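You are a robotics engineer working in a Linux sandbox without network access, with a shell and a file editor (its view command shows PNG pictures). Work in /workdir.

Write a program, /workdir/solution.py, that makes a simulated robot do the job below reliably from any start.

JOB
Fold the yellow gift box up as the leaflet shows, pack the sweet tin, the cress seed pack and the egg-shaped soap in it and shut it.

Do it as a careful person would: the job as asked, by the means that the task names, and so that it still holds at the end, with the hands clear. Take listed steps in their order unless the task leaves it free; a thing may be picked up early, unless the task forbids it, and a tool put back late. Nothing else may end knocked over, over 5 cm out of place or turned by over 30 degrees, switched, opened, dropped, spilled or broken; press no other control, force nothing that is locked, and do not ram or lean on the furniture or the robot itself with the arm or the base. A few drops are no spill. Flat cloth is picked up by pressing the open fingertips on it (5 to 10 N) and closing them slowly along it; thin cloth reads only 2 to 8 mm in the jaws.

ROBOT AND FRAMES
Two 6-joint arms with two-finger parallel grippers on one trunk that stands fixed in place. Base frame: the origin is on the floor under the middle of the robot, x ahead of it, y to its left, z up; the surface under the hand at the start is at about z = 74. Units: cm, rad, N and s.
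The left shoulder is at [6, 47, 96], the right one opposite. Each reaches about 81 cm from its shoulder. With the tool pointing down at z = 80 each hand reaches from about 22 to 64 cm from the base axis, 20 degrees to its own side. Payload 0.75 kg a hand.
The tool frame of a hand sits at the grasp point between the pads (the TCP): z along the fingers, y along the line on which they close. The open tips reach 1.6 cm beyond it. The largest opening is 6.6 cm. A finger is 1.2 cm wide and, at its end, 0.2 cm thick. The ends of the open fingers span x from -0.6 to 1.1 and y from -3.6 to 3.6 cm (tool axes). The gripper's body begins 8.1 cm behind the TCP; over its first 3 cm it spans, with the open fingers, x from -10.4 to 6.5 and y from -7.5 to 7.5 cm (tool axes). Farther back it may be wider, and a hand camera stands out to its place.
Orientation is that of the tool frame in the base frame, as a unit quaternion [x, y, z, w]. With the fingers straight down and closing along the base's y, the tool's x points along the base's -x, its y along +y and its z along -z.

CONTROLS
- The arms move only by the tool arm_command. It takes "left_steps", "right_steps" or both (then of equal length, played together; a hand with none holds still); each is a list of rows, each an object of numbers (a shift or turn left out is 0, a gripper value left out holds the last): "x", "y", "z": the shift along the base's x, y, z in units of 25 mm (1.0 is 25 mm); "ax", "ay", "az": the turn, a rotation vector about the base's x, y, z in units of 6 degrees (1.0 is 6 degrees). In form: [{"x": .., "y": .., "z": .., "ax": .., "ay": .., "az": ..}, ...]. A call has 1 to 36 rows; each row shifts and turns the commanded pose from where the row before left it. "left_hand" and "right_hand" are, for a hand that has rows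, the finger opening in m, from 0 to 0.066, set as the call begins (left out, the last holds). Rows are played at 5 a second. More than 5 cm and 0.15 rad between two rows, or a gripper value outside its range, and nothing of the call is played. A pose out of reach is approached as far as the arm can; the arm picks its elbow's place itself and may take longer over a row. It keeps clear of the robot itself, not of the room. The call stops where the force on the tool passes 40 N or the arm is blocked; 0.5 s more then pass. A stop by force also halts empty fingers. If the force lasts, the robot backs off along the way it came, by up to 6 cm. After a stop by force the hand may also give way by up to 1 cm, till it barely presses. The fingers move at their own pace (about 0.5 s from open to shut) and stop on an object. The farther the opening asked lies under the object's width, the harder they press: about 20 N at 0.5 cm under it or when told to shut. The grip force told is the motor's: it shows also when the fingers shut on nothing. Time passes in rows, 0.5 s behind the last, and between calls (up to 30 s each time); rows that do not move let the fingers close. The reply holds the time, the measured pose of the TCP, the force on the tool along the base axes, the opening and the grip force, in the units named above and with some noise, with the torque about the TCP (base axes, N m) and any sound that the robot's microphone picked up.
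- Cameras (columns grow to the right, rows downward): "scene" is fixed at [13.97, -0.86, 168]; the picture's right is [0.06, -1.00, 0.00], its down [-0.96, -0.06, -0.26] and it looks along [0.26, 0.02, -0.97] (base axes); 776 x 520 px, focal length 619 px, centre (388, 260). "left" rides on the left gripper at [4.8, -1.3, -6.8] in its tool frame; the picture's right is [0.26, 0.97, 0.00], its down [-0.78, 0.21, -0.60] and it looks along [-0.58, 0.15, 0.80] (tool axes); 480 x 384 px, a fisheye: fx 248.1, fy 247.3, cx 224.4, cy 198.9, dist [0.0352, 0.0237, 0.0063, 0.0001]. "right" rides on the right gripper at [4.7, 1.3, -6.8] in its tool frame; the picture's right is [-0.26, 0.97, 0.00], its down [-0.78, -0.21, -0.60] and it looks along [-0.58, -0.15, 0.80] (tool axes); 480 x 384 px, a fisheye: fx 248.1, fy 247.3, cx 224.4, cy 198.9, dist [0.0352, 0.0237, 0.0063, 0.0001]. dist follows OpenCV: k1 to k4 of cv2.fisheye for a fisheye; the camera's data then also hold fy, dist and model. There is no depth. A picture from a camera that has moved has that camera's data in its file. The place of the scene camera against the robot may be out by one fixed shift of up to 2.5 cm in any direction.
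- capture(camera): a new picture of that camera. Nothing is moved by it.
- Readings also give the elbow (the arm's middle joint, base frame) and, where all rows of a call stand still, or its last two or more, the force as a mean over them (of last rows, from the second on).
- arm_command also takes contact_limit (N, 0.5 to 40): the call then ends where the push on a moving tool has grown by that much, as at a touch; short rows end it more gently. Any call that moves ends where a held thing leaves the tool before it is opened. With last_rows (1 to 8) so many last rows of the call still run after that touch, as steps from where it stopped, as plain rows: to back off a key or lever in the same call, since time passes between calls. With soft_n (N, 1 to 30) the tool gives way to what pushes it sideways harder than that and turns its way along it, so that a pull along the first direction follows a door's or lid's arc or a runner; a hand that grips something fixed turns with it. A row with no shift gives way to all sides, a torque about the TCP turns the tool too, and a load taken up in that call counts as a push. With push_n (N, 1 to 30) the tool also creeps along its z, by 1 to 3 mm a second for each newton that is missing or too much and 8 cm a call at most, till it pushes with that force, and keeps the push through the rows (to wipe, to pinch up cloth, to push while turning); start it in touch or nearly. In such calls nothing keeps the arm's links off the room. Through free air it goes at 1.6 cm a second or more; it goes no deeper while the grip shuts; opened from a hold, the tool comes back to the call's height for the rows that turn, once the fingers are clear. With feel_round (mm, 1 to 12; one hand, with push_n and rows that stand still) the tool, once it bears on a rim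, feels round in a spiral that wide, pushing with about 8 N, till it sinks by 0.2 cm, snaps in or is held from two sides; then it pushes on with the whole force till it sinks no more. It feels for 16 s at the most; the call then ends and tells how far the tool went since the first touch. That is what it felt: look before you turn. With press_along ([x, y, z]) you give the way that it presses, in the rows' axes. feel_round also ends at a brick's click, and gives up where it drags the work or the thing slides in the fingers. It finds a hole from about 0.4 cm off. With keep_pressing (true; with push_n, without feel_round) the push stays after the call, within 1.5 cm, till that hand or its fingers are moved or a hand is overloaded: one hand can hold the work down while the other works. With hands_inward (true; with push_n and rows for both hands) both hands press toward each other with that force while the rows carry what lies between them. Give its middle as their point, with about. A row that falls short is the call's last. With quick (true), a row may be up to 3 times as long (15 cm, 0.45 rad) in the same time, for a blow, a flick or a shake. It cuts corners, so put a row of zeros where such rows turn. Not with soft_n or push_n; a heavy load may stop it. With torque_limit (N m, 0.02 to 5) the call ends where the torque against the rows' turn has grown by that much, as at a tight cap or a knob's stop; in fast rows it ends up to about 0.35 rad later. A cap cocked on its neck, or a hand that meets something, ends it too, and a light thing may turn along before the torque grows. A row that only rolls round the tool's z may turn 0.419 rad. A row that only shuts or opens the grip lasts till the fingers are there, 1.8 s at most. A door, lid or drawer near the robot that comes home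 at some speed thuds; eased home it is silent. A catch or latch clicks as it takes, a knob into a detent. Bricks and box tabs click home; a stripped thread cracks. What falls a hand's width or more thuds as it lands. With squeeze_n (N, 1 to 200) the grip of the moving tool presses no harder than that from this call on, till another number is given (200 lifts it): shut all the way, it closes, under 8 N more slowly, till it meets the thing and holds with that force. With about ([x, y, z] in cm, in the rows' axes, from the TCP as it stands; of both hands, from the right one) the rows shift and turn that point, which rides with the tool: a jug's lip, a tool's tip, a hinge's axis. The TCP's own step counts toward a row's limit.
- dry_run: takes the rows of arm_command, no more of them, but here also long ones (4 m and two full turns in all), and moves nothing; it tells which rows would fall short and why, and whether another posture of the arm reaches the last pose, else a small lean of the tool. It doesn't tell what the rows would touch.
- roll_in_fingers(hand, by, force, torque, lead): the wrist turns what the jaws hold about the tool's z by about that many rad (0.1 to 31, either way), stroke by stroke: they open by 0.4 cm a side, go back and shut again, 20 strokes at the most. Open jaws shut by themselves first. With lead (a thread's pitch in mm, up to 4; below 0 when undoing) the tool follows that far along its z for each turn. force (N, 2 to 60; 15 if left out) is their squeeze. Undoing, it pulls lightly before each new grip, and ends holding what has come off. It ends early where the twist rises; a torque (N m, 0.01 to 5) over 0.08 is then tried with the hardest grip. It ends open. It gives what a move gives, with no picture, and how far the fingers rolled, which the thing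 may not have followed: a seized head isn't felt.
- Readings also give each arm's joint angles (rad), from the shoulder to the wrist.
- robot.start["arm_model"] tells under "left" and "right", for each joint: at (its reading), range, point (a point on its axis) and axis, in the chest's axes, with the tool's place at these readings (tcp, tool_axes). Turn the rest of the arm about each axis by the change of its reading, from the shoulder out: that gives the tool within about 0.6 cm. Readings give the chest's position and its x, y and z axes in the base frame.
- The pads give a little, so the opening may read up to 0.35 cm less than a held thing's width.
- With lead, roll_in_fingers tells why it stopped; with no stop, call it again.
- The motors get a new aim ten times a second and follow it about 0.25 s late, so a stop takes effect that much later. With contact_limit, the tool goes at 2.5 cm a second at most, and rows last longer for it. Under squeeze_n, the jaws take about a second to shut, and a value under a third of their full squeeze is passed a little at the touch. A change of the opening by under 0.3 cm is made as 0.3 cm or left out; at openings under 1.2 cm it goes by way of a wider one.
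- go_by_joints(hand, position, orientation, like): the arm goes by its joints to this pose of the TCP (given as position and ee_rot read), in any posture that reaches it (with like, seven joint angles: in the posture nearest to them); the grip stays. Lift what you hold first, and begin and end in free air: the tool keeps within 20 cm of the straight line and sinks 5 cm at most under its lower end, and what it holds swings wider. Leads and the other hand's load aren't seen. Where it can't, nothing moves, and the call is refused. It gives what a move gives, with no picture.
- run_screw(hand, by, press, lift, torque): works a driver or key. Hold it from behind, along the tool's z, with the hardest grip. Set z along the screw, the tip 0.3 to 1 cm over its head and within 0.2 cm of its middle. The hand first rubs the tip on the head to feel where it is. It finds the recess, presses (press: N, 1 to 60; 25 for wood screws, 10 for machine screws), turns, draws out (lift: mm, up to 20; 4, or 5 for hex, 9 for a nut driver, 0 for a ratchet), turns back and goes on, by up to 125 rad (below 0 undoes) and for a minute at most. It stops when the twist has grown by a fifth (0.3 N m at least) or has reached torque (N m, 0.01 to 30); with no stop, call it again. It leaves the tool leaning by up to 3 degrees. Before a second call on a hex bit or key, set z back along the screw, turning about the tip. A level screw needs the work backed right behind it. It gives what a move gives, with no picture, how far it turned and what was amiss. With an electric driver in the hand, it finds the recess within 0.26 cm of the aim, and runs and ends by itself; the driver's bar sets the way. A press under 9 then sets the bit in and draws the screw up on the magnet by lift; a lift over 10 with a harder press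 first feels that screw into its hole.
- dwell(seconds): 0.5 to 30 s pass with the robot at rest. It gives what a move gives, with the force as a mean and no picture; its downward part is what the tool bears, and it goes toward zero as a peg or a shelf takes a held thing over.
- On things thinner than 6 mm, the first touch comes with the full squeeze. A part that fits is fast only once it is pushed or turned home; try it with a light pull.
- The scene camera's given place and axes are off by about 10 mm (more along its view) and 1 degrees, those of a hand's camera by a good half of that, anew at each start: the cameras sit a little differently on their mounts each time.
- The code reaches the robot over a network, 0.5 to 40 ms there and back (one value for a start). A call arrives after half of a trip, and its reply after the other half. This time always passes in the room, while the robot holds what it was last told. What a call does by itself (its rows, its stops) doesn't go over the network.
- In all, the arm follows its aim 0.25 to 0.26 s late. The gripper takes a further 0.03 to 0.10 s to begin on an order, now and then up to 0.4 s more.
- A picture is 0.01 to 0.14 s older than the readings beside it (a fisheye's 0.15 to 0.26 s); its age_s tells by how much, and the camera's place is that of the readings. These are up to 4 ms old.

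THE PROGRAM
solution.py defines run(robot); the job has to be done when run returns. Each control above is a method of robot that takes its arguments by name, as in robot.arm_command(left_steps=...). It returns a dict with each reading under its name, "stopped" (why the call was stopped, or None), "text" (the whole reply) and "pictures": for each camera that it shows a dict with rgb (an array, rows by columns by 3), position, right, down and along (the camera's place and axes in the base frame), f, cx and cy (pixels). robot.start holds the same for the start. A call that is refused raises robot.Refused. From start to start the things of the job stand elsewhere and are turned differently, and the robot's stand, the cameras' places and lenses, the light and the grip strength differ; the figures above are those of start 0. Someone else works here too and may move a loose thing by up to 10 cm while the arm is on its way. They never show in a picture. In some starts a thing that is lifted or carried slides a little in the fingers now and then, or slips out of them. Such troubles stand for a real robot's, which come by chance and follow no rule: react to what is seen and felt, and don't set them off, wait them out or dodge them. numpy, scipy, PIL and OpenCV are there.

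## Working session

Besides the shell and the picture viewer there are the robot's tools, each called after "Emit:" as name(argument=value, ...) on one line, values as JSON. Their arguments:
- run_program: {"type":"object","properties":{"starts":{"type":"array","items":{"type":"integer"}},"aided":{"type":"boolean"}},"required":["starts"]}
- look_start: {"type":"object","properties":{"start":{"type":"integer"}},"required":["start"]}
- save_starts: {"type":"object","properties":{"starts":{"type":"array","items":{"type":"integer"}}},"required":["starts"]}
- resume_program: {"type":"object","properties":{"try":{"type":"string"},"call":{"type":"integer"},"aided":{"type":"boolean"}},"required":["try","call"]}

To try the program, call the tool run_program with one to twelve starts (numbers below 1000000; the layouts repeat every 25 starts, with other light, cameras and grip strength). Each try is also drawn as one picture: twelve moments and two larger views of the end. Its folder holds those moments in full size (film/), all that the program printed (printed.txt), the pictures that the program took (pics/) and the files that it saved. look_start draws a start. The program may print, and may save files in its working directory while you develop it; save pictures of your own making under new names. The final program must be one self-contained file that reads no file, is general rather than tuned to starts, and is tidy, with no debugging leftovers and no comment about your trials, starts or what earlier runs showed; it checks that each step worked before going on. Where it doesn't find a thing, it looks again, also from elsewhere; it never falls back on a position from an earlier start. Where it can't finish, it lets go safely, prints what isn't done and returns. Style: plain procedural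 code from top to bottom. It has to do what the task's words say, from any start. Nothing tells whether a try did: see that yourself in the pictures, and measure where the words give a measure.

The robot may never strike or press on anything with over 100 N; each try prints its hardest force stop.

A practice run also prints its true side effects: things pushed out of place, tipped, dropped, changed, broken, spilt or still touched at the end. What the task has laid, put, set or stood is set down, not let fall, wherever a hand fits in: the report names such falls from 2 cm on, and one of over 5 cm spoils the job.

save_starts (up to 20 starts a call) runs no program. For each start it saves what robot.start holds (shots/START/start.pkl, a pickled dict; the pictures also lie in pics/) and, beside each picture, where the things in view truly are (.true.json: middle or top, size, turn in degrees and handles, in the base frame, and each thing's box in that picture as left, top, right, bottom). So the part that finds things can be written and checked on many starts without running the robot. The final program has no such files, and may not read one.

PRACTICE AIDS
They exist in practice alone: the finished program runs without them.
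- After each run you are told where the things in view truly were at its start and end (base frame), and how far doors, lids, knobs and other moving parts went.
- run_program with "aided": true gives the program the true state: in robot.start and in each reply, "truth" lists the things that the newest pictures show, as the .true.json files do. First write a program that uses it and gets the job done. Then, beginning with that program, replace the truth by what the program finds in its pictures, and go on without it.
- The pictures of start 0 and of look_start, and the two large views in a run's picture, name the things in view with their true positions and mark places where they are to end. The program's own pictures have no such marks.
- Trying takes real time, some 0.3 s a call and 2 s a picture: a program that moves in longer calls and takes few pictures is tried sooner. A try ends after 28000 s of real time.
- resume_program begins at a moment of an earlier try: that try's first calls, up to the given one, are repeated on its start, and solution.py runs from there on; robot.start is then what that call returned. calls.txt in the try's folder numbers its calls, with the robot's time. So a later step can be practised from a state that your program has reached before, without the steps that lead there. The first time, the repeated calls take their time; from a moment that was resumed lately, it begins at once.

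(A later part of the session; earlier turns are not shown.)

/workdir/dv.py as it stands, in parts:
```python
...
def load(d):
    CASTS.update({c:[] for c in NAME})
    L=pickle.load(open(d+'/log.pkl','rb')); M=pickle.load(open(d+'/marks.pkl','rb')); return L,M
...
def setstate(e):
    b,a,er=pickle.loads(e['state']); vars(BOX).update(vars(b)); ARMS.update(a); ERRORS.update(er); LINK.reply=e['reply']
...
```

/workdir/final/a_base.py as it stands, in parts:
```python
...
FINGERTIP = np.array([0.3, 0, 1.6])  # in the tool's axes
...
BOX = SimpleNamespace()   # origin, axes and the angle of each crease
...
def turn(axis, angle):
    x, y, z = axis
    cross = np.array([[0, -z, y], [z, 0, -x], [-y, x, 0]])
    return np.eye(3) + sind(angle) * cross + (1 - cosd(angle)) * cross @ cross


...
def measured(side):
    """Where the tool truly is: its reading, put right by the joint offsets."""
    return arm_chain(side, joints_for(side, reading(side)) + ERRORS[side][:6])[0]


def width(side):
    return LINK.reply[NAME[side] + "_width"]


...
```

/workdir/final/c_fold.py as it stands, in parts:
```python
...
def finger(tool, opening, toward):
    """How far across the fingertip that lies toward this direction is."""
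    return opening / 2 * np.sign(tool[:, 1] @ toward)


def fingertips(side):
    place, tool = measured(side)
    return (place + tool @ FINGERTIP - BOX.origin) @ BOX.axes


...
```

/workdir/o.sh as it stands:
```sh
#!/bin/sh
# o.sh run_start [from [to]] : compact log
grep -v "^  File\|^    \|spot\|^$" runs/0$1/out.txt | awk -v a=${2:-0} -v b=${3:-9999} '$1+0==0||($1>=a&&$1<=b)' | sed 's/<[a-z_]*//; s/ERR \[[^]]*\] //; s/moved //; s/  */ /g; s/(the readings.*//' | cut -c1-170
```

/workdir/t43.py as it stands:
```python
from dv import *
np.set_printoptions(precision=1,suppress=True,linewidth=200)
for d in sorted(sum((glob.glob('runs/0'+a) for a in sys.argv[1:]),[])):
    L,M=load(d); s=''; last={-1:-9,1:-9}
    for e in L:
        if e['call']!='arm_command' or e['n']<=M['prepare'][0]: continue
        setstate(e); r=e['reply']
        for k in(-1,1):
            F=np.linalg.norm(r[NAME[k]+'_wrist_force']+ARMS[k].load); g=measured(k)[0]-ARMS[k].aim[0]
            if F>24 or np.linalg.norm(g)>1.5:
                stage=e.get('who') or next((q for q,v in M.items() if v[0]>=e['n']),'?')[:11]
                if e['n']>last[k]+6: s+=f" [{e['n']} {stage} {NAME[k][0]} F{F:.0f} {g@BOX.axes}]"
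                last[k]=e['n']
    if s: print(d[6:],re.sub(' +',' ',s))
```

Emit:
run_program(starts=[8613,9715,20000,20001,20003,20008,20010,20016], aided=true)

```text
start 8613: the program ran to its end; ended at 988 s after 553 calls; force stops 0; side effects: none; picture: runs/065_start8613/film.png
truly, at the start (base frame, cm): yellow gift box middle [40.2, -9.5, 74.1], turned -64.0 degrees; sweet tin middle [40.4, 20.3, 74.9], turned 137.0 degrees; yellow gift box inside top [40.5, -9.4, 74.2], turned -64.0 degrees; cress seed pack middle [31.3, 17.4, 74.9], turned -10.0 degrees; egg-shaped soap middle [61.6, -29.0, 74.9], turned 120.0 degrees; yellow gift box front wall middle [33.3, -12.9, 74.1], turned to 0.0 degrees (shut 90.0, open 0.0); yellow gift box right front ear middle [38.0, -22.3, 74.1], turned to -0.0 degrees (shut 90.0, open 0.0); yellow gift box right outer wall middle [45.1, -19.6, 74.1], turned to -0.0 degrees (shut 90.0, open 0.0); yellow gift box right wall top middle [46.3, -22.1, 74.1], turned to -0.0 degrees (shut 90.0, open 0.0); yellow gift box right inner wall middle [47.6, -24.6, 74.1], turned to -0.0 degrees (shut 90.0, open 0.0); yellow gift box right back ear middle [51.6, -15.7, 74.1], turned to 0.0 degrees (shut 90.0, open 0.0); yellow gift box back wall middle [47.1, -6.2, 74.1], turned to -0.0 degrees (shut 90.0, open 0.0); yellow gift box left front ear middle [28.8, -3.4, 74.1], turned to -0.0 degrees (shut 90.0, open 0.0); yellow gift box left outer wall middle [35.2, 0.5, 74.1], turned to -0.0 degrees (shut 90.0, open 0.0); yellow gift box left wall top middle [34.0, 3.1, 74.1], turned to -0.0 degrees (shut 90.0, open 0.0); yellow gift box left back ear middle [42.3, 3.2, 74.1], turned to 0.0 degrees (shut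 90.0, open 0.0)
truly, at the end (base frame, cm): yellow gift box inside top [38.2, 6.6, 74.2], turned -97.0 degrees; yellow gift box left wall top middle [38.7, 15.0, 79.3], turned to 88.0 degrees (shut 90.0, open 0.0); yellow gift box left outer wall middle [38.8, 15.2, 76.7], turned to 89.5 degrees (shut 90.0, open 0.0); yellow gift box left lid wing middle [38.6, 14.3, 77.2], turned to 90.7 degrees (shut 90.0, open 0.0); yellow gift box lid middle [37.7, 6.6, 79.1], turned to 90.7 degrees (shut 90.0, open 0.0); yellow gift box front wall middle [32.6, 7.2, 76.7], turned to 89.1 degrees (shut 90.0, open 0.0); yellow gift box tuck flap middle [32.8, 7.2, 76.6], turned to 88.8 degrees (shut 90.0, open 0.0); yellow gift box back wall middle [42.8, 6.0, 76.7], turned to 91.4 degrees (shut 90.0, open 0.0)
truly, parts that move: yellow gift box front wall turns from 90 (shut) to 0 (open) degrees: 0 at the start, 0 to 165.6 on the way, 89.1 at the end; yellow gift box right front ear turns from 90 (shut) to 0 (open) degrees: -0 at the start, -74.6 to 172 on the way, 89.4 at the end; yellow gift box right outer wall turns from 90 (shut) to 0 (open) degrees: -0 at the start, -1 to 90.5 on the way, 89.5 at the end; yellow gift box right wall top turns from 90 (shut) to 0 (open) degrees: -0 at the start, -0 to 103.8 on the way, 93.9 at the end; yellow gift box right inner wall turns from 90 (shut) to 0 (open) degrees: -0 at the start, -0 to 108.2 on the way, 85.3 at the end; yellow gift box right back ear turns from 90 (shut) to 0 (open) degrees: 0 at the start, -5.6 to 172 on the way, 89.6 at the end; yellow gift box back wall turns from 90 (shut) to 0 (open) degrees: -0 at the start, -0 to 92.6 on the way, 91.4 at the end; yellow gift box left front ear turns from 90 (shut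) to 0 (open) degrees: -0 at the start, -74.6 to 172 on the way, 89.4 at the end

start 9715: the program ran to its end; ended at 872 s after 471 calls; force stops 0; side effects: none; picture: runs/065_start9715/film.png
truly, at the start (base frame, cm): yellow gift box middle [35.8, -3.4, 74.1], turned -89.0 degrees; sweet tin middle [44.0, 24.6, 74.9], turned 118.0 degrees; yellow gift box inside top [36.2, -3.4, 74.2], turned -89.0 degrees; cress seed pack middle [55.8, 22.8, 74.9], turned -39.0 degrees; egg-shaped soap middle [47.0, -27.7, 74.9], turned 1.0 degrees; yellow gift box right front ear middle [28.5, -14.1, 74.1], turned to -0.0 degrees (shut 90.0, open 0.0); yellow gift box right outer wall middle [36.1, -14.6, 74.1], turned to -0.0 degrees (shut 90.0, open 0.0); yellow gift box right wall top middle [36.1, -17.4, 74.1], turned to -0.0 degrees (shut 90.0, open 0.0); yellow gift box front wall middle [28.2, -3.5, 74.1], turned to 0.0 degrees (shut 90.0, open 0.0); yellow gift box right inner wall middle [36.2, -20.1, 74.1], turned to -0.0 degrees (shut 90.0, open 0.0); yellow gift box right back ear middle [43.6, -13.7, 74.1], turned to 0.0 degrees (shut 90.0, open 0.0); yellow gift box back wall middle [43.5, -3.2, 74.1], turned to -0.0 degrees (shut 90.0, open 0.0); yellow gift box right lid wing middle [51.5, -12.7, 74.1], turned to 0.0 degrees (shut 90.0, open 0.0); yellow gift box left front ear middle [28.1, 7.0, 74.1], turned to -0.0 degrees (shut 90.0, open 0.0); yellow gift box left outer wall middle [35.6, 7.8, 74.1], turned to -0.0 degrees (shut 90.0, open 0.0); yellow gift box lid middle [51.1, -3.0, 74.1], turned to -0.0 degrees (shut 90.0, open 0.0)
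truly, at the end (base frame, cm): yellow gift box inside top [38.2, 6.4, 74.2], turned -96.0 degrees; yellow gift box left wall top middle [38.8, 14.8, 79.3], turned to 87.3 degrees (shut 90.0, open 0.0); yellow gift box left outer wall middle [38.8, 15.0, 76.7], turned to 89.5 degrees (shut 90.0, open 0.0); yellow gift box left lid wing middle [38.6, 14.1, 77.2], turned to 90.5 degrees (shut 90.0, open 0.0); yellow gift box left inner wall middle [38.7, 14.5, 76.8], turned to 91.9 degrees (shut 90.0, open 0.0); yellow gift box lid middle [37.8, 6.4, 79.1], turned to 90.7 degrees (shut 90.0, open 0.0); yellow gift box front wall middle [32.7, 7.0, 76.7], turned to 89.0 degrees (shut 90.0, open 0.0); yellow gift box tuck flap middle [32.9, 7.0, 76.6], turned to 88.9 degrees (shut 90.0, open 0.0); yellow gift box back wall middle [42.8, 5.9, 76.7], turned to 91.4 degrees (shut 90.0, open 0.0)
truly, parts that move: yellow gift box right front ear turns from 90 (shut) to 0 (open) degrees: -0 at the start, -72.6 to 172 on the way, 89.4 at the end; yellow gift box right outer wall turns from 90 (shut) to 0 (open) degrees: -0 at the start, -2.8 to 90.5 on the way, 89.5 at the end; yellow gift box right wall top turns from 90 (shut) to 0 (open) degrees: -0 at the start, -0 to 103.3 on the way, 90.6 at the end; yellow gift box front wall turns from 90 (shut) to 0 (open) degrees: 0 at the start, 0 to 165.1 on the way, 89 at the end; yellow gift box right inner wall turns from 90 (shut) to 0 (open) degrees: -0 at the start, -0 to 105.4 on the way, 88.6 at the end; yellow gift box right back ear turns from 90 (shut) to 0 (open) degrees: 0 at the start, -6.1 to 172 on the way, 89.5 at the end; yellow gift box back wall turns from 90 (shut) to 0 (open) degrees: -0 at the start, -0.1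 to 92.7 on the way, 91.4 at the end; yellow gift box right lid wing turns from 90 (shut) to 0 (open) degrees: 0 at the start, 0 to 172 on the way, 90.7 at the end

start 20000: the program ran to its end; ended at 908 s after 491 calls; force stops 0; side effects: none; picture: runs/065_start20000/film.png
truly, at the start (base frame, cm): yellow gift box middle [33.7, -3.9, 74.1], turned -106.0 degrees; sweet tin middle [37.9, 23.8, 74.9], turned 141.0 degrees; yellow gift box inside top [34.1, -4.1, 74.2], turned -106.0 degrees; cress seed pack middle [28.9, 21.0, 74.9], turned 132.0 degrees; egg-shaped soap middle [56.7, -21.8, 74.9], turned 70.0 degrees; yellow gift box right back ear middle [38.0, -16.2, 74.1], turned to 0.0 degrees (shut 90.0, open 0.0); yellow gift box right outer wall middle [30.6, -14.7, 74.1], turned to -0.0 degrees (shut 90.0, open 0.0); yellow gift box right wall top middle [29.8, -17.4, 74.1], turned to -0.0 degrees (shut 90.0, open 0.0); yellow gift box right lid wing middle [45.8, -17.5, 74.1], turned to 0.0 degrees (shut 90.0, open 0.0); yellow gift box right inner wall middle [29.0, -20.1, 74.1], turned to -0.0 degrees (shut 90.0, open 0.0); yellow gift box back wall middle [41.1, -6.1, 74.1], turned to -0.0 degrees (shut 90.0, open 0.0); yellow gift box lid middle [48.4, -8.2, 74.1], turned to -0.0 degrees (shut 90.0, open 0.0); yellow gift box right front ear middle [23.5, -11.9, 74.1], turned to -0.0 degrees (shut 90.0, open 0.0); yellow gift box front wall middle [26.3, -1.8, 74.1], turned to 0.0 degrees (shut 90.0, open 0.0); yellow gift box tuck flap middle [55.4, -10.3, 74.1], turned to -0.0 degrees (shut 90.0, open 0.0); yellow gift box left back ear middle [43.9, 4.1, 74.1], turned to 0.0 degrees (shut 90.0, open 0.0)
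truly, at the end (base frame, cm): yellow gift box inside top [37.3, 7.1, 74.2], turned -95.0 degrees; yellow gift box left wall top middle [37.7, 15.5, 79.3], turned to 92.9 degrees (shut 90.0, open 0.0); yellow gift box left outer wall middle [37.7, 15.7, 76.7], turned to 89.5 degrees (shut 90.0, open 0.0); yellow gift box left lid wing middle [37.5, 14.8, 77.2], turned to 90.9 degrees (shut 90.0, open 0.0); yellow gift box left inner wall middle [37.7, 15.2, 76.7], turned to 86.3 degrees (shut 90.0, open 0.0); yellow gift box lid middle [36.9, 7.1, 79.1], turned to 90.6 degrees (shut 90.0, open 0.0); yellow gift box front wall middle [31.8, 7.6, 76.7], turned to 89.1 degrees (shut 90.0, open 0.0); yellow gift box tuck flap middle [32.0, 7.6, 76.7], turned to 89.0 degrees (shut 90.0, open 0.0); yellow gift box back wall middle [41.9, 6.7, 76.7], turned to 91.4 degrees (shut 90.0, open 0.0)
truly, parts that move: yellow gift box right back ear turns from 90 (shut) to 0 (open) degrees: 0 at the start, -6.2 to 172.1 on the way, 89.4 at the end; yellow gift box right outer wall turns from 90 (shut) to 0 (open) degrees: -0 at the start, -0 to 90.5 on the way, 89.5 at the end; yellow gift box right wall top turns from 90 (shut) to 0 (open) degrees: -0 at the start, -0 to 103.7 on the way, 91.3 at the end; yellow gift box right lid wing turns from 90 (shut) to 0 (open) degrees: 0 at the start, 0 to 172 on the way, 90.7 at the end; yellow gift box right inner wall turns from 90 (shut) to 0 (open) degrees: -0 at the start, -0 to 106.4 on the way, 87.9 at the end; yellow gift box back wall turns from 90 (shut) to 0 (open) degrees: -0 at the start, -0 to 92.5 on the way, 91.4 at the end; yellow gift box lid turns from 90 (shut) to 0 (open) degrees: -0 at the start, -1.1 to 91 on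 the way, 90.6 at the end; yellow gift box right front ear turns from 90 (shut) to 0 (open) degrees: -0 at the start, -73.6 to 172 on the way, 89.4 at the end

start 20001: the program ran to its end; ended at 1291 s after 742 calls; force stops 0; side effects: none; picture: runs/065_start20001/film.png
truly, at the start (base frame, cm): yellow gift box middle [29.3, -13.2, 74.1], turned -67.0 degrees; sweet tin middle [35.6, 13.5, 74.9], turned 12.0 degrees; yellow gift box inside top [29.7, -13.0, 74.2], turned -67.0 degrees; cress seed pack middle [32.6, 22.7, 74.9], turned -89.0 degrees; egg-shaped soap middle [43.2, -31.6, 74.9], turned -1.0 degrees; yellow gift box right inner wall middle [35.8, -28.6, 74.1], turned to -0.0 degrees (shut 90.0, open 0.0); yellow gift box right wall top middle [34.8, -26.1, 74.1], turned to -0.0 degrees (shut 90.0, open 0.0); yellow gift box right outer wall middle [33.7, -23.5, 74.1], turned to -0.0 degrees (shut 90.0, open 0.0); yellow gift box right front ear middle [26.5, -25.8, 74.1], turned to -0.0 degrees (shut 90.0, open 0.0); yellow gift box right back ear middle [40.3, -20.0, 74.1], turned to 0.0 degrees (shut 90.0, open 0.0); yellow gift box right lid wing middle [47.3, -16.1, 74.1], turned to 0.0 degrees (shut 90.0, open 0.0); yellow gift box front wall middle [22.2, -16.2, 74.1], turned to 0.0 degrees (shut 90.0, open 0.0); yellow gift box back wall middle [36.4, -10.2, 74.1], turned to -0.0 degrees (shut 90.0, open 0.0); yellow gift box left inner wall middle [22.8, 2.3, 74.1], turned to -0.0 degrees (shut 90.0, open 0.0); yellow gift box left wall top middle [23.8, -0.3, 74.1], turned to -0.0 degrees (shut 90.0, open 0.0); yellow gift box left back ear middle [32.1, -0.5, 74.1], turned to 0.0 degrees (shut 90.0, open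 0.0)
truly, at the end (base frame, cm): yellow gift box inside top [38.3, 7.0, 74.2], turned -96.0 degrees; yellow gift box left wall top middle [38.8, 15.4, 79.3], turned to 90.3 degrees (shut 90.0, open 0.0); yellow gift box left outer wall middle [38.8, 15.6, 76.7], turned to 89.5 degrees (shut 90.0, open 0.0); yellow gift box left inner wall middle [38.8, 15.1, 76.8], turned to 88.9 degrees (shut 90.0, open 0.0); yellow gift box lid middle [37.9, 7.1, 79.1], turned to 90.7 degrees (shut 90.0, open 0.0); yellow gift box front wall middle [32.8, 7.6, 76.7], turned to 89.1 degrees (shut 90.0, open 0.0); yellow gift box tuck flap middle [33.0, 7.6, 76.6], turned to 88.8 degrees (shut 90.0, open 0.0); yellow gift box back wall middle [42.9, 6.5, 76.7], turned to 91.3 degrees (shut 90.0, open 0.0)
truly, parts that move: yellow gift box right inner wall turns from 90 (shut) to 0 (open) degrees: -0 at the start, -0 to 105.9 on the way, 89.7 at the end; yellow gift box right wall top turns from 90 (shut) to 0 (open) degrees: -0 at the start, -0 to 103.6 on the way, 89.5 at the end; yellow gift box right outer wall turns from 90 (shut) to 0 (open) degrees: -0 at the start, -0 to 90.5 on the way, 89.5 at the end; yellow gift box right front ear turns from 90 (shut) to 0 (open) degrees: -0 at the start, -76.2 to 172 on the way, 89.4 at the end; yellow gift box right back ear turns from 90 (shut) to 0 (open) degrees: 0 at the start, -5.3 to 172 on the way, 89.5 at the end; yellow gift box right lid wing turns from 90 (shut) to 0 (open) degrees: 0 at the start, 0 to 172 on the way, 90.1 at the end; yellow gift box front wall turns from 90 (shut) to 0 (open) degrees: 0 at the start, 0 to 166.1 on the way, 89.1 at the end; yellow gift box back wall turns from 90 (shut) to 0 (open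) degrees: -0 at the start, -0 to 94.2 on the way, 91.3 at the end

start 20003: the program ran to its end; ended at 859 s after 484 calls; force stops 0; side effects: none; picture: runs/065_start20003/film.png
truly, at the start (base frame, cm): yellow gift box middle [36.8, 3.4, 74.1], turned -74.0 degrees; sweet tin middle [30.5, 25.8, 74.9], turned -1.0 degrees; yellow gift box inside top [37.1, 3.5, 74.2], turned -74.0 degrees; cress seed pack middle [45.8, 24.7, 74.9], turned -149.0 degrees; egg-shaped soap middle [54.6, -20.3, 74.9], turned -89.0 degrees; yellow gift box right front ear middle [32.3, -8.8, 74.1], turned to -0.0 degrees (shut 90.0, open 0.0); yellow gift box right outer wall middle [39.8, -7.4, 74.1], turned to -0.0 degrees (shut 90.0, open 0.0); yellow gift box right wall top middle [40.5, -10.2, 74.1], turned to -0.0 degrees (shut 90.0, open 0.0); yellow gift box right inner wall middle [41.3, -12.8, 74.1], turned to -0.0 degrees (shut 90.0, open 0.0); yellow gift box left inner wall middle [32.2, 19.5, 74.1], turned to -0.0 degrees (shut 90.0, open 0.0); yellow gift box left wall top middle [33.0, 16.9, 74.1], turned to -0.0 degrees (shut 90.0, open 0.0); yellow gift box front wall middle [29.4, 1.3, 74.1], turned to 0.0 degrees (shut 90.0, open 0.0); yellow gift box left outer wall middle [33.7, 14.1, 74.1], turned to -0.0 degrees (shut 90.0, open 0.0); yellow gift box left back ear middle [41.2, 15.5, 74.1], turned to 0.0 degrees (shut 90.0, open 0.0); yellow gift box right back ear middle [46.8, -4.8, 74.1], turned to 0.0 degrees (shut 90.0, open 0.0); yellow gift box left front ear middle [26.7, 11.5, 74.1], turned to -0.0 degrees (shut 90.0, open 0.0)
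truly, at the end (base frame, cm): yellow gift box inside top [38.8, 7.2, 74.2], turned -95.0 degrees; yellow gift box left wall top middle [39.1, 15.6, 79.3], turned to 95.2 degrees (shut 90.0, open 0.0); yellow gift box left outer wall middle [39.1, 15.8, 76.7], turned to 89.5 degrees (shut 90.0, open 0.0); yellow gift box left lid wing middle [39.0, 14.9, 77.2], turned to 90.9 degrees (shut 90.0, open 0.0); yellow gift box left inner wall middle [39.1, 15.3, 76.7], turned to 84.0 degrees (shut 90.0, open 0.0); yellow gift box lid middle [38.4, 7.2, 79.1], turned to 90.5 degrees (shut 90.0, open 0.0); yellow gift box front wall middle [33.3, 7.7, 76.7], turned to 89.0 degrees (shut 90.0, open 0.0); yellow gift box tuck flap middle [33.5, 7.6, 76.7], turned to 89.0 degrees (shut 90.0, open 0.0); yellow gift box back wall middle [43.5, 6.8, 76.7], turned to 91.4 degrees (shut 90.0, open 0.0)
truly, parts that move: yellow gift box right front ear turns from 90 (shut) to 0 (open) degrees: -0 at the start, -75.3 to 172 on the way, 89.4 at the end; yellow gift box right outer wall turns from 90 (shut) to 0 (open) degrees: -0 at the start, -0 to 90.5 on the way, 89.5 at the end; yellow gift box right wall top turns from 90 (shut) to 0 (open) degrees: -0 at the start, -0 to 103.4 on the way, 94.8 at the end; yellow gift box right inner wall turns from 90 (shut) to 0 (open) degrees: -0 at the start, -0 to 107.8 on the way, 84.4 at the end; yellow gift box left inner wall turns from 90 (shut) to 0 (open) degrees: -0 at the start, -0 to 107.7 on the way, 84 at the end; yellow gift box left wall top turns from 90 (shut) to 0 (open) degrees: -0 at the start, -0 to 102.8 on the way, 95.2 at the end; yellow gift box front wall turns from 90 (shut) to 0 (open) degrees: 0 at the start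, 0 to 165.8 on the way, 89 at the end; yellow gift box left outer wall turns from 90 (shut) to 0 (open) degrees: -0 at the start, -0 to 90.6 on the way, 89.5 at the end

start 20008: the program ran to its end; ended at 896 s after 470 calls; force stops 0; side effects: none; picture: runs/065_start20008/film.png
truly, at the start (base frame, cm): yellow gift box middle [35.3, 16.0, 74.1], turned -99.0 degrees; sweet tin middle [48.5, 30.8, 74.9], turned -40.0 degrees; yellow gift box inside top [35.7, 15.9, 74.2], turned -99.0 degrees; cress seed pack middle [59.2, 16.3, 75.1], turned -26.0 degrees; egg-shaped soap middle [48.4, -20.6, 74.9], turned -11.0 degrees; yellow gift box left inner wall middle [38.0, 32.6, 74.1], turned to 0.0 degrees (shut 90.0, open 0.0); yellow gift box right inner wall middle [32.7, -0.6, 74.1], turned to -0.0 degrees (shut 90.0, open 0.0); yellow gift box left wall top middle [37.5, 29.8, 74.1], turned to 0.0 degrees (shut 90.0, open 0.0); yellow gift box right wall top middle [33.1, 2.1, 74.1], turned to -0.0 degrees (shut 90.0, open 0.0); yellow gift box left outer wall middle [37.1, 27.1, 74.1], turned to -0.0 degrees (shut 90.0, open 0.0); yellow gift box right outer wall middle [33.6, 4.9, 74.1], turned to -0.0 degrees (shut 90.0, open 0.0); yellow gift box left back ear middle [44.4, 25.2, 74.1], turned to 0.0 degrees (shut 90.0, open 0.0); yellow gift box right front ear middle [26.2, 6.8, 74.1], turned to -0.0 degrees (shut 90.0, open 0.0); yellow gift box right back ear middle [41.1, 4.4, 74.1], turned to 0.0 degrees (shut 90.0, open 0.0); yellow gift box left front ear middle [29.6, 27.6, 74.1], turned to -0.0 degrees (shut 90.0, open 0.0); yellow gift box left lid wing middle [52.1, 23.1, 74.1], turned to 0.0 degrees (shut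 90.0, open 0.0)
truly, at the end (base frame, cm): yellow gift box middle [37.1, 7.9, 74.1], turned -95.0 degrees; yellow gift box inside top [37.5, 7.8, 74.2], turned -95.0 degrees; yellow gift box left wall top middle [37.8, 16.2, 79.3], turned to 87.1 degrees (shut 90.0, open 0.0); yellow gift box left outer wall middle [37.8, 16.4, 76.7], turned to 89.5 degrees (shut 90.0, open 0.0); yellow gift box left lid wing middle [37.6, 15.6, 77.2], turned to 90.6 degrees (shut 90.0, open 0.0); yellow gift box lid middle [37.1, 7.9, 79.1], turned to 91.0 degrees (shut 90.0, open 0.0); yellow gift box front wall middle [32.0, 8.3, 76.7], turned to 89.1 degrees (shut 90.0, open 0.0); yellow gift box tuck flap middle [32.2, 8.3, 76.6], turned to 88.5 degrees (shut 90.0, open 0.0); yellow gift box back wall middle [42.1, 7.4, 76.7], turned to 91.3 degrees (shut 90.0, open 0.0)
truly, parts that move: yellow gift box left inner wall turns from 90 (shut) to 0 (open) degrees: 0 at the start, 0 to 106.1 on the way, 92.1 at the end; yellow gift box right inner wall turns from 90 (shut) to 0 (open) degrees: -0 at the start, -0 to 105.8 on the way, 88.3 at the end; yellow gift box left wall top turns from 90 (shut) to 0 (open) degrees: 0 at the start, 0 to 103.3 on the way, 87.1 at the end; yellow gift box right wall top turns from 90 (shut) to 0 (open) degrees: -0 at the start, -0.1 to 103.3 on the way, 90.9 at the end; yellow gift box left outer wall turns from 90 (shut) to 0 (open) degrees: -0 at the start, -0 to 90.5 on the way, 89.5 at the end; yellow gift box right outer wall turns from 90 (shut) to 0 (open) degrees: -0 at the start, -0 to 90.5 on the way, 89.5 at the end; yellow gift box left back ear turns from 90 (shut) to 0 (open) degrees: 0 at the start, 0 to 172 on the way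, 89.4 at the end; yellow gift box right front ear turns from 90 (shut) to 0 (open) degrees: -0 at the start, -66.9 to 172 on the way, 89.4 at the end

start 20010: the program ran to its end; ended at 893 s after 474 calls; force stops 0; side effects: none; picture: runs/065_start20010/film.png
truly, at the start (base frame, cm): yellow gift box middle [24.3, 8.6, 74.1], turned -98.0 degrees; sweet tin middle [38.8, 30.8, 74.9], turned -180.0 degrees; yellow gift box inside top [24.7, 8.6, 74.2], turned -98.0 degrees; cress seed pack middle [48.5, 22.4, 74.9], turned -132.0 degrees; egg-shaped soap middle [44.7, -17.7, 74.9], turned -87.0 degrees; yellow gift box right back ear middle [30.3, -2.8, 74.1], turned to 0.0 degrees (shut 90.0, open 0.0); yellow gift box right wall top middle [22.4, -5.3, 74.1], turned to -0.0 degrees (shut 90.0, open 0.0); yellow gift box right outer wall middle [22.8, -2.5, 74.1], turned to -0.0 degrees (shut 90.0, open 0.0); yellow gift box right inner wall middle [22.0, -8.0, 74.1], turned to -0.0 degrees (shut 90.0, open 0.0); yellow gift box right lid wing middle [38.3, -3.0, 74.1], turned to 0.0 degrees (shut 90.0, open 0.0); yellow gift box left inner wall middle [26.5, 25.3, 74.1], turned to -0.0 degrees (shut 90.0, open 0.0); yellow gift box back wall middle [31.9, 7.6, 74.1], turned to -0.0 degrees (shut 90.0, open 0.0); yellow gift box right front ear middle [15.4, -0.8, 74.1], turned to -0.0 degrees (shut 90.0, open 0.0); yellow gift box left wall top middle [26.1, 22.5, 74.1], turned to -0.0 degrees (shut 90.0, open 0.0); yellow gift box lid middle [39.4, 6.6, 74.1], turned to -0.0 degrees (shut 90.0, open 0.0); yellow gift box left back ear middle [33.1, 18.1, 74.1], turned to 0.0 degrees (shut 90.0, open 0.0)
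truly, at the end (base frame, cm): yellow gift box middle [38.5, 6.9, 74.1], turned -97.0 degrees; yellow gift box inside top [38.9, 6.8, 74.2], turned -97.0 degrees; yellow gift box left wall top middle [39.5, 15.2, 79.3], turned to 87.8 degrees (shut 90.0, open 0.0); yellow gift box left outer wall middle [39.5, 15.4, 76.7], turned to 89.5 degrees (shut 90.0, open 0.0); yellow gift box left lid wing middle [39.3, 14.6, 77.2], turned to 91.0 degrees (shut 90.0, open 0.0); yellow gift box lid middle [38.5, 6.9, 79.1], turned to 90.7 degrees (shut 90.0, open 0.0); yellow gift box front wall middle [33.4, 7.5, 76.7], turned to 89.0 degrees (shut 90.0, open 0.0); yellow gift box tuck flap middle [33.6, 7.5, 76.6], turned to 88.9 degrees (shut 90.0, open 0.0); yellow gift box back wall middle [43.5, 6.3, 76.7], turned to 91.4 degrees (shut 90.0, open 0.0)
truly, parts that move: yellow gift box right back ear turns from 90 (shut) to 0 (open) degrees: 0 at the start, -6.4 to 172.1 on the way, 89.5 at the end; yellow gift box right wall top turns from 90 (shut) to 0 (open) degrees: -0 at the start, -0 to 103.3 on the way, 95.1 at the end; yellow gift box right outer wall turns from 90 (shut) to 0 (open) degrees: -0 at the start, -0 to 90.5 on the way, 89.5 at the end; yellow gift box right inner wall turns from 90 (shut) to 0 (open) degrees: -0 at the start, -0 to 109.4 on the way, 84.1 at the end; yellow gift box right lid wing turns from 90 (shut) to 0 (open) degrees: 0 at the start, 0 to 172 on the way, 93.9 at the end; yellow gift box left inner wall turns from 90 (shut) to 0 (open) degrees: -0 at the start, -0 to 106.2 on the way, 91.4 at the end; yellow gift box back wall turns from 90 (shut) to 0 (open) degrees: -0 at the start, -0.1 to 93.3 on the way, 91.4 at the end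; yellow gift box right front ear turns from 90 (shut) to 0 (open) degrees: -0 at the start, -55 to 172 on the way, 89.4 at the end

start 20016: the program ran to its end; ended at 869 s after 477 calls; force stops 0; side effects: none; picture: runs/065_start20016/film.png
truly, at the start (base frame, cm): yellow gift box middle [38.3, -4.8, 74.1], turned -121.0 degrees; sweet tin middle [46.3, 26.2, 74.9], turned 82.0 degrees; yellow gift box inside top [38.6, -5.0, 74.2], turned -121.0 degrees; cress seed pack middle [31.5, 26.0, 74.9], turned 138.0 degrees; egg-shaped soap middle [56.5, -33.1, 74.9], turned -118.0 degrees; yellow gift box left front ear middle [37.3, 8.2, 74.1], turned to -0.0 degrees (shut 90.0, open 0.0); yellow gift box right outer wall middle [32.5, -14.3, 74.1], turned to -0.0 degrees (shut 90.0, open 0.0); yellow gift box right wall top middle [31.0, -16.8, 74.1], turned to -0.0 degrees (shut 90.0, open 0.0); yellow gift box right inner wall middle [29.6, -19.1, 74.1], turned to -0.0 degrees (shut 90.0, open 0.0); yellow gift box left inner wall middle [47.0, 9.6, 74.1], turned to -0.0 degrees (shut 90.0, open 0.0); yellow gift box left wall top middle [45.5, 7.2, 74.1], turned to -0.0 degrees (shut 90.0, open 0.0); yellow gift box right back ear middle [39.2, -17.7, 74.1], turned to 0.0 degrees (shut 90.0, open 0.0); yellow gift box right front ear middle [26.4, -9.9, 74.1], turned to -0.0 degrees (shut 90.0, open 0.0); yellow gift box left outer wall middle [44.1, 4.8, 74.1], turned to -0.0 degrees (shut 90.0, open 0.0); yellow gift box back wall middle [44.9, -8.8, 74.1], turned to -0.0 degrees (shut 90.0, open 0.0); yellow gift box front wall middle [31.7, -0.8, 74.1], turned to 0.0 degrees (shut 90.0, open 0.0)
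truly, at the end (base frame, cm): yellow gift box inside top [38.0, 7.4, 74.2], turned -95.0 degrees; yellow gift box left wall top middle [38.3, 15.8, 79.3], turned to 93.9 degrees (shut 90.0, open 0.0); yellow gift box left outer wall middle [38.4, 16.0, 76.7], turned to 89.5 degrees (shut 90.0, open 0.0); yellow gift box left lid wing middle [38.2, 15.2, 77.2], turned to 91.0 degrees (shut 90.0, open 0.0); yellow gift box left inner wall middle [38.3, 15.5, 76.7], turned to 85.3 degrees (shut 90.0, open 0.0); yellow gift box lid middle [37.5, 7.5, 79.1], turned to 90.5 degrees (shut 90.0, open 0.0); yellow gift box front wall middle [32.4, 8.0, 76.7], turned to 89.0 degrees (shut 90.0, open 0.0); yellow gift box tuck flap middle [32.6, 7.9, 76.7], turned to 89.0 degrees (shut 90.0, open 0.0); yellow gift box back wall middle [42.6, 7.0, 76.7], turned to 91.4 degrees (shut 90.0, open 0.0)
truly, parts that move: yellow gift box left front ear turns from 90 (shut) to 0 (open) degrees: -0 at the start, -50.7 to 172 on the way, 89.4 at the end; yellow gift box right outer wall turns from 90 (shut) to 0 (open) degrees: -0 at the start, -0 to 90.5 on the way, 89.5 at the end; yellow gift box right wall top turns from 90 (shut) to 0 (open) degrees: -0 at the start, -0 to 103.5 on the way, 91.7 at the end; yellow gift box right inner wall turns from 90 (shut) to 0 (open) degrees: -0 at the start, -0 to 106.3 on the way, 87.5 at the end; yellow gift box left inner wall turns from 90 (shut) to 0 (open) degrees: -0 at the start, -0 to 107.3 on the way, 85.3 at the end; yellow gift box left wall top turns from 90 (shut) to 0 (open) degrees: -0 at the start, -0 to 103.4 on the way, 93.9 at the end; yellow gift box right back ear turns from 90 (shut) to 0 (open) degrees: 0 at the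 start, -7.5 to 172 on the way, 89.5 at the end; yellow gift box right front ear turns from 90 (shut) to 0 (open) degrees: -0 at the start, -50.7 to 172 on the way, 89.4 at the end
```

```bash
cd /workdir; cat runs/065_*/printed.txt; cat > t52.py <<'EOF'
from dv import *
np.set_printoptions(precision=1,suppress=True,linewidth=200)
for d in sorted(glob.glob('runs/0'+sys.argv[1])):
    L,M=load(d); n=[v[0] for v in M.values()]
    e=[e for e in L if e['call']=='capture' and e['n']<=M['fold_lid_flaps'][0]][-1]; T=e['truth']; b=T['yellow gift box']
    pries=sum(1 for a,c in zip(L,L[1:]) if a.get('who')=='pry_back_ear' and c.get('who')!='pry_back_ear')
    print(d[14:],np.diff([0]+n),'pries',pries,*[(np.array(T[k]['centre'])-b['centre'])@turn(Z,b['yaw']) for k in('sweet tin','cress seed pack','egg-shaped soap')])
EOF
python t52.py '65_*'; python t43.py '65_*'
```

```text
20000 [ 50  59  54  18  12  46  74 102  40  29] pries 1 [0.3 2.2 1.1] [-4.2 -0.7  1. ] [ 4.6 -0.7  1. ]
20001 [ 52  47 327  18  13  46  83  80  40  29] pries 15 [0.1 2.1 1. ] [-4.4 -1.4  1. ] [ 4.6 -1.1  1. ]
20003 [49 66 54 18 13 54 82 72 40 29] pries 1 [-0.1  2.2  1. ] [-4.7 -0.9  1. ] [ 4.2 -1.   1. ]
20008 [50 64 54 19 12 48 67 80 40 29] pries 1 [0.4 2.6 1. ] [-4.5 -0.9  1. ] [ 4.4 -0.4  1. ]
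20010 [50 56 54 18 12 56 67 83 42 29] pries 1 [0.2 2.1 1. ] [-4.4 -0.9  1. ] [ 4.4 -1.2  1. ]
20016 [49 67 54 19 11 46 74 81 40 29] pries 1 [0.3 2.4 1. ] [-4.4 -1.   1. ] [ 4.2 -1.4  1. ]
8613 [ 50 101  69  18  13  54  75  97  40  29] pries 2 [0.2 2.  1.1] [-4.3 -1.   1. ] [ 4.5 -1.2  1. ]
9715 [52 57 54 19 12 54 67 80 40 29] pries 1 [-0.1  2.4  1.1] [-4.6 -1.8  1. ] [ 4.3 -1.5  1. ]
65_start20000  [143 pry_back_ear r F11 [-1.8 -0.7 0.4]]
65_start20001  [130 pry_back_ear r F12 [-2. -0.9 0.3]] [148 pry_back_ear r F14 [-1.8 -0.8 0.3]] [164 pry_back_ear r F12 [-2. -0.8 0.3]] [182 pry_back_ear r F16 [-2.1 -0.6 0.5]] [213 pry_back_ear r F11 [-2. -0.8 0.3]] [230 pry_back_ear r F13 [-1.7 -0.8 0.2]] [249 pry_back_ear r F12 [-2. -0.7 0.3]] [263 pry_back_ear r F16 [-2.1 -0.8 0.4]] [296 pry_back_ear r F13 [-2.1 -0.8 0.4]] [310 pry_back_ear r F12 [-1.9 -0.7 0.3]] [325 pry_back_ear r F14 [-2.1 -0.6 0.4]] [339 pry_back_ear r F15 [-1.9 -0.7 0.3]] [371 pry_back_ear r F12 [-2. -0.9 0.4]] [388 pry_back_ear r F15 [-2. -0.7 0.5]] [406 pry_back_ear r F11 [-1.8 -0.7 0.3]]
65_start20003  [149 pry_back_ear r F10 [-1.8 0.2 1.6]]
65_start20008  [148 pry_back_ear r F11 [-2. -0.6 0.4]]
65_start20010  [140 pry_back_ear r F10 [-2.1 -0.9 0.6]]
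65_start20016  [150 pry_back_ear r F11 [-1.7 -0.7 0.3]]
65_start8613  [185 pry_back_ear r F11 [-2. -0.7 0.5]] [200 pry_back_ear r F11 [-1.9 -0.7 0.3]]
65_start9715  [143 pry_back_ear r F11 [-1.7 -0.9 0.2]] [206 crease_flap l F12 [-1.4 2.8 -0. ]] [206 crease_flap r F30 [ 2.7 1.2 -0.4]]
```

```bash
cd /workdir && ./o.sh 65_start20001 99 430 | cut -c1-170 | grep -v lag | head -50; echo; ./o.sh 65_start9715 190 225 | cut -c1-220 | head -20; cat > t53.py <<'EOF'
from dv import *
np.set_printoptions(precision=2,suppress=True,linewidth=200)
L,M=load('runs/0'+sys.argv[1])
for e in L:
    if int(sys.argv[2])<=e['n']<=int(sys.argv[3]) and e['call']=='arm_command':
        setstate(e); p,t=measured(1); w=width(1); a=finger(BOX.axes.T@t,w,X)
        print(e['n'],e['who'][:4],(p+t@(FINGERTIP+a*Y)-BOX.origin)@BOX.axes,w,(np.array(e['reply']['right_wrist_force'])@BOX.axes).round(0),'L',fingertips(-1))
EOF
python t53.py 65_start20001 120 150
```

```text
99 == mark clear_table t 245.6
104 hold_blank [653, 653] at [ 29.4 -13.3] -67 [-0.1 -0.1 0.1] tilt 0 
120 hold_blank [712, 712] at [28.2 -6.7] -88 [-0.3 -0.7 1.9] tilt 0 
125 hold_blank [412, 412] at [28.3 -6.8] -88 [ 0. -0.2 -0. ] tilt 0 
137 grip_back_ear [356, 356] at [28.3 -6.8] -88 [-0. 0. 0.1] tilt 0 
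142 pinch grip_back_ear 0.0
155 grip_back_ear [379, 379] at [28.3 -6.8] -88 [0. 0. 0.1] tilt 0 
170 grip_back_ear [388, 388] at [28.3 -6.8] -88 [0. 0. 0.1] tilt 0 
175 pinch grip_back_ear 0.0
188 grip_back_ear [395, 395] at [28.3 -6.8] -88 [ 0. -0. 0.1] tilt 0 
193 pinch grip_back_ear 0.0
202 hold_blank [657, 658] at [28.3 -6.7] -88 [-0. 0. 0.] tilt 0 
207 hold_blank [374, 375] at [28.3 -6.9] -88 [ 0. -0.1 0. ] tilt 0 
219 grip_back_ear [322, 322] at [28.4 -6.9] -88 [ 0. -0. 0.1] tilt 0 
224 pinch grip_back_ear 0.0
237 grip_back_ear [378, 378] at [28.4 -6.9] -87 [ 0. -0. 0.] tilt 0 
242 pinch grip_back_ear 0.0
255 grip_back_ear [389, 389] at [28.4 -6.9] -87 [ 0. -0. 0.] tilt 0 
270 grip_back_ear [409, 409] at [28.4 -6.9] -87 [0. 0. 0.1] tilt 0 
275 pinch grip_back_ear 0.0
284 hold_blank [711, 711] at [28.4 -6.9] -87 [-0. 0. 0.] tilt 0 
289 hold_blank [382, 382] at [28.4 -7.1] -87 [ 0. -0.2 0. ] tilt 0 
301 grip_back_ear [350, 350] at [28.5 -7.1] -87 [ 0. -0. 0.1] tilt 0 
316 grip_back_ear [413, 413] at [28.5 -7.1] -87 [ 0. -0. 0.] tilt 0 
331 grip_back_ear [348, 348] at [28.5 -7.2] -87 [-0. -0. 0.] tilt 0 
346 grip_back_ear [376, 376] at [28.5 -7.2] -87 [ 0. -0. 0.1] tilt 0 
351 pinch grip_back_ear 0.0
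360 hold_blank [675, 675] at [28.5 -7.2] -87 [-0. 0. 0.] tilt 0 
365 hold_blank [364, 364] at [28.5 -7.4] -87 [ 0.1 -0.2 0.1] tilt 0 
377 grip_back_ear [384, 384] at [28.5 -7.4] -87 [ 0. -0. -0.] tilt 0 
382 pinch grip_back_ear 0.0
395 grip_back_ear [371, 371] at [28.6 -7.4] -87 [ 0. -0. -0.] tilt 0 
410 grip_back_ear [360, 360] at [28.6 -7.4] -87 [ 0. -0. 0.2] tilt 0 rbe=34 
415 pinch grip_back_ear 0.08
419 bear raise_back_wall 1 [9.89 5.29 2.44] [9.91 5.33 2.42]
421 pinch raise_back_wall 0.08
426 raise_back_wall [316, 317] at [28.7 -7.2] -87 [0.1 0.2 0.2] tilt 1 B=90 
426 == mark raise_back_wall t 774.8
429 bear slide_box 2 [-6.11 5.02 3.79] [-6.19 5.07 3.14]

191 overfold -21.0 164
194 == mark crease_front_wall t 419.0
196 fold_right_side [439, 441] at [39.4 0.9] -77 [ 0.4 -0.1 1.1] tilt 0 F=97 lfe=-37 seenF88
200 squeezed 0.35
204 fold_ear [453, 454] at [39.4 1. ] -77 [-0. 0. -0.2] tilt 0 rbe=91 seenF88
208 squeezed 0.0
212 fold_ear [507, 505] at [40.4 1.7] -76 [1. 0.8 0.9] tilt 1 seenF88
216 squeezed 0.35
220 fold_ear [503, 501] at [40.2 1.6] -76 [-0.2 -0.2 -0.3] tilt 0 F=90 seenF87
223 bear slide_box 2 [-6.38 3.94 3.54] [-6.27 3.96 3.23]
121 pres [24.53  4.15 15.01] 6.58 [-4.  7. -1.] L [-4.03  7.37  1.27]
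122 pres [24.54  4.15 15.  ] 6.58 [-5.  5. -2.] L [-3.92  7.31  0.62]
123 pres [24.54  4.14 15.  ] 6.58 [-4.  4. -1.] L [-3.83  7.35  0.58]
126 pry_ [13.35  7.32  0.82] 6.58 [ 6. -6.  3.] L [-3.98  7.3   0.57]
127 pry_ [13.15  7.51  0.1 ] 6.58 [ 3. -2.  6.] L [-3.98  7.3   0.58]
128 pry_ [12.79  7.52  0.08] 5.17 [5. 7. 3.] L [-4.01  7.31  0.57]
129 pry_ [12.77  7.35  0.47] 5.15 [ 5.  8. -6.] L [-4.02  7.3   0.57]
130 pry_ [10.74  6.37  1.17] 4.99 [ 0.  0. -5.] L [-4.01  7.3   0.57]
131 pry_ [10.49  6.61  1.51] 4.99 [-2.  2. -5.] L [-4.01  7.3   0.57]
132 pry_ [10.44  6.6   1.67] 4.99 [ 0. -0. -6.] L [-4.01  7.3   0.57]
133 pry_ [9.33 6.61 3.45] 4.99 [ 0. -0. -5.] L [-4.01  7.3   0.57]
134 pry_ [14.02  7.2   6.92] 4.99 [-0. -0. -6.] L [-4.01  7.3   0.57]
135 stan [25.21  4.06 14.99] 6.58 [-4.  5. -2.] L [-4.01  7.3   0.57]
138 grip [14.01  7.25  1.35] 2.99 [ 2. -7.  5.] L [-3.96  7.32  0.57]
139 grip [12.    7.21  0.67] 2.99 [ 5. -7.  4.] L [-3.96  7.32  0.57]
140 grip [10.63  7.24  0.69] 2.99 [ 5. -8.  5.] L [-3.96  7.32  0.57]
141 grip [9.56 7.37 1.22] 0.81 [ 3. -5.  4.] L [-3.96  7.32  0.57]
142 grip [9.18 7.4  1.39] 0.0 [ 2. -2.  2.] L [-3.96  7.32  0.57]
143 grip [13.7  10.68  4.3 ] 2.99 [-1. -1. -6.] L [-3.96  7.32  0.57]
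144 pry_ [13.31  7.32  0.69] 6.6 [ 6. -4.  2.] L [-3.97  7.31  0.57]
145 pry_ [13.35  7.34  0.11] 6.6 [  9. -10.  10.] L [-3.96  7.32  0.57]
146 pry_ [12.81  7.57  0.12] 5.15 [4. 7. 3.] L [-3.97  7.32  0.57]
147 pry_ [12.79  7.33  0.49] 5.15 [ 6.  5. -7.] L [-3.98  7.32  0.57]
148 pry_ [10.88  6.45  1.16] 4.99 [-1.  1. -6.] L [-3.97  7.32  0.57]
149 pry_ [10.77  6.64  1.36] 4.99 [ 0.  1. -6.] L [-3.97  7.32  0.57]
150 pry_ [10.66  6.64  1.6 ] 4.99 [ 0.  0. -6.] L [-3.97  7.32  0.57]
```

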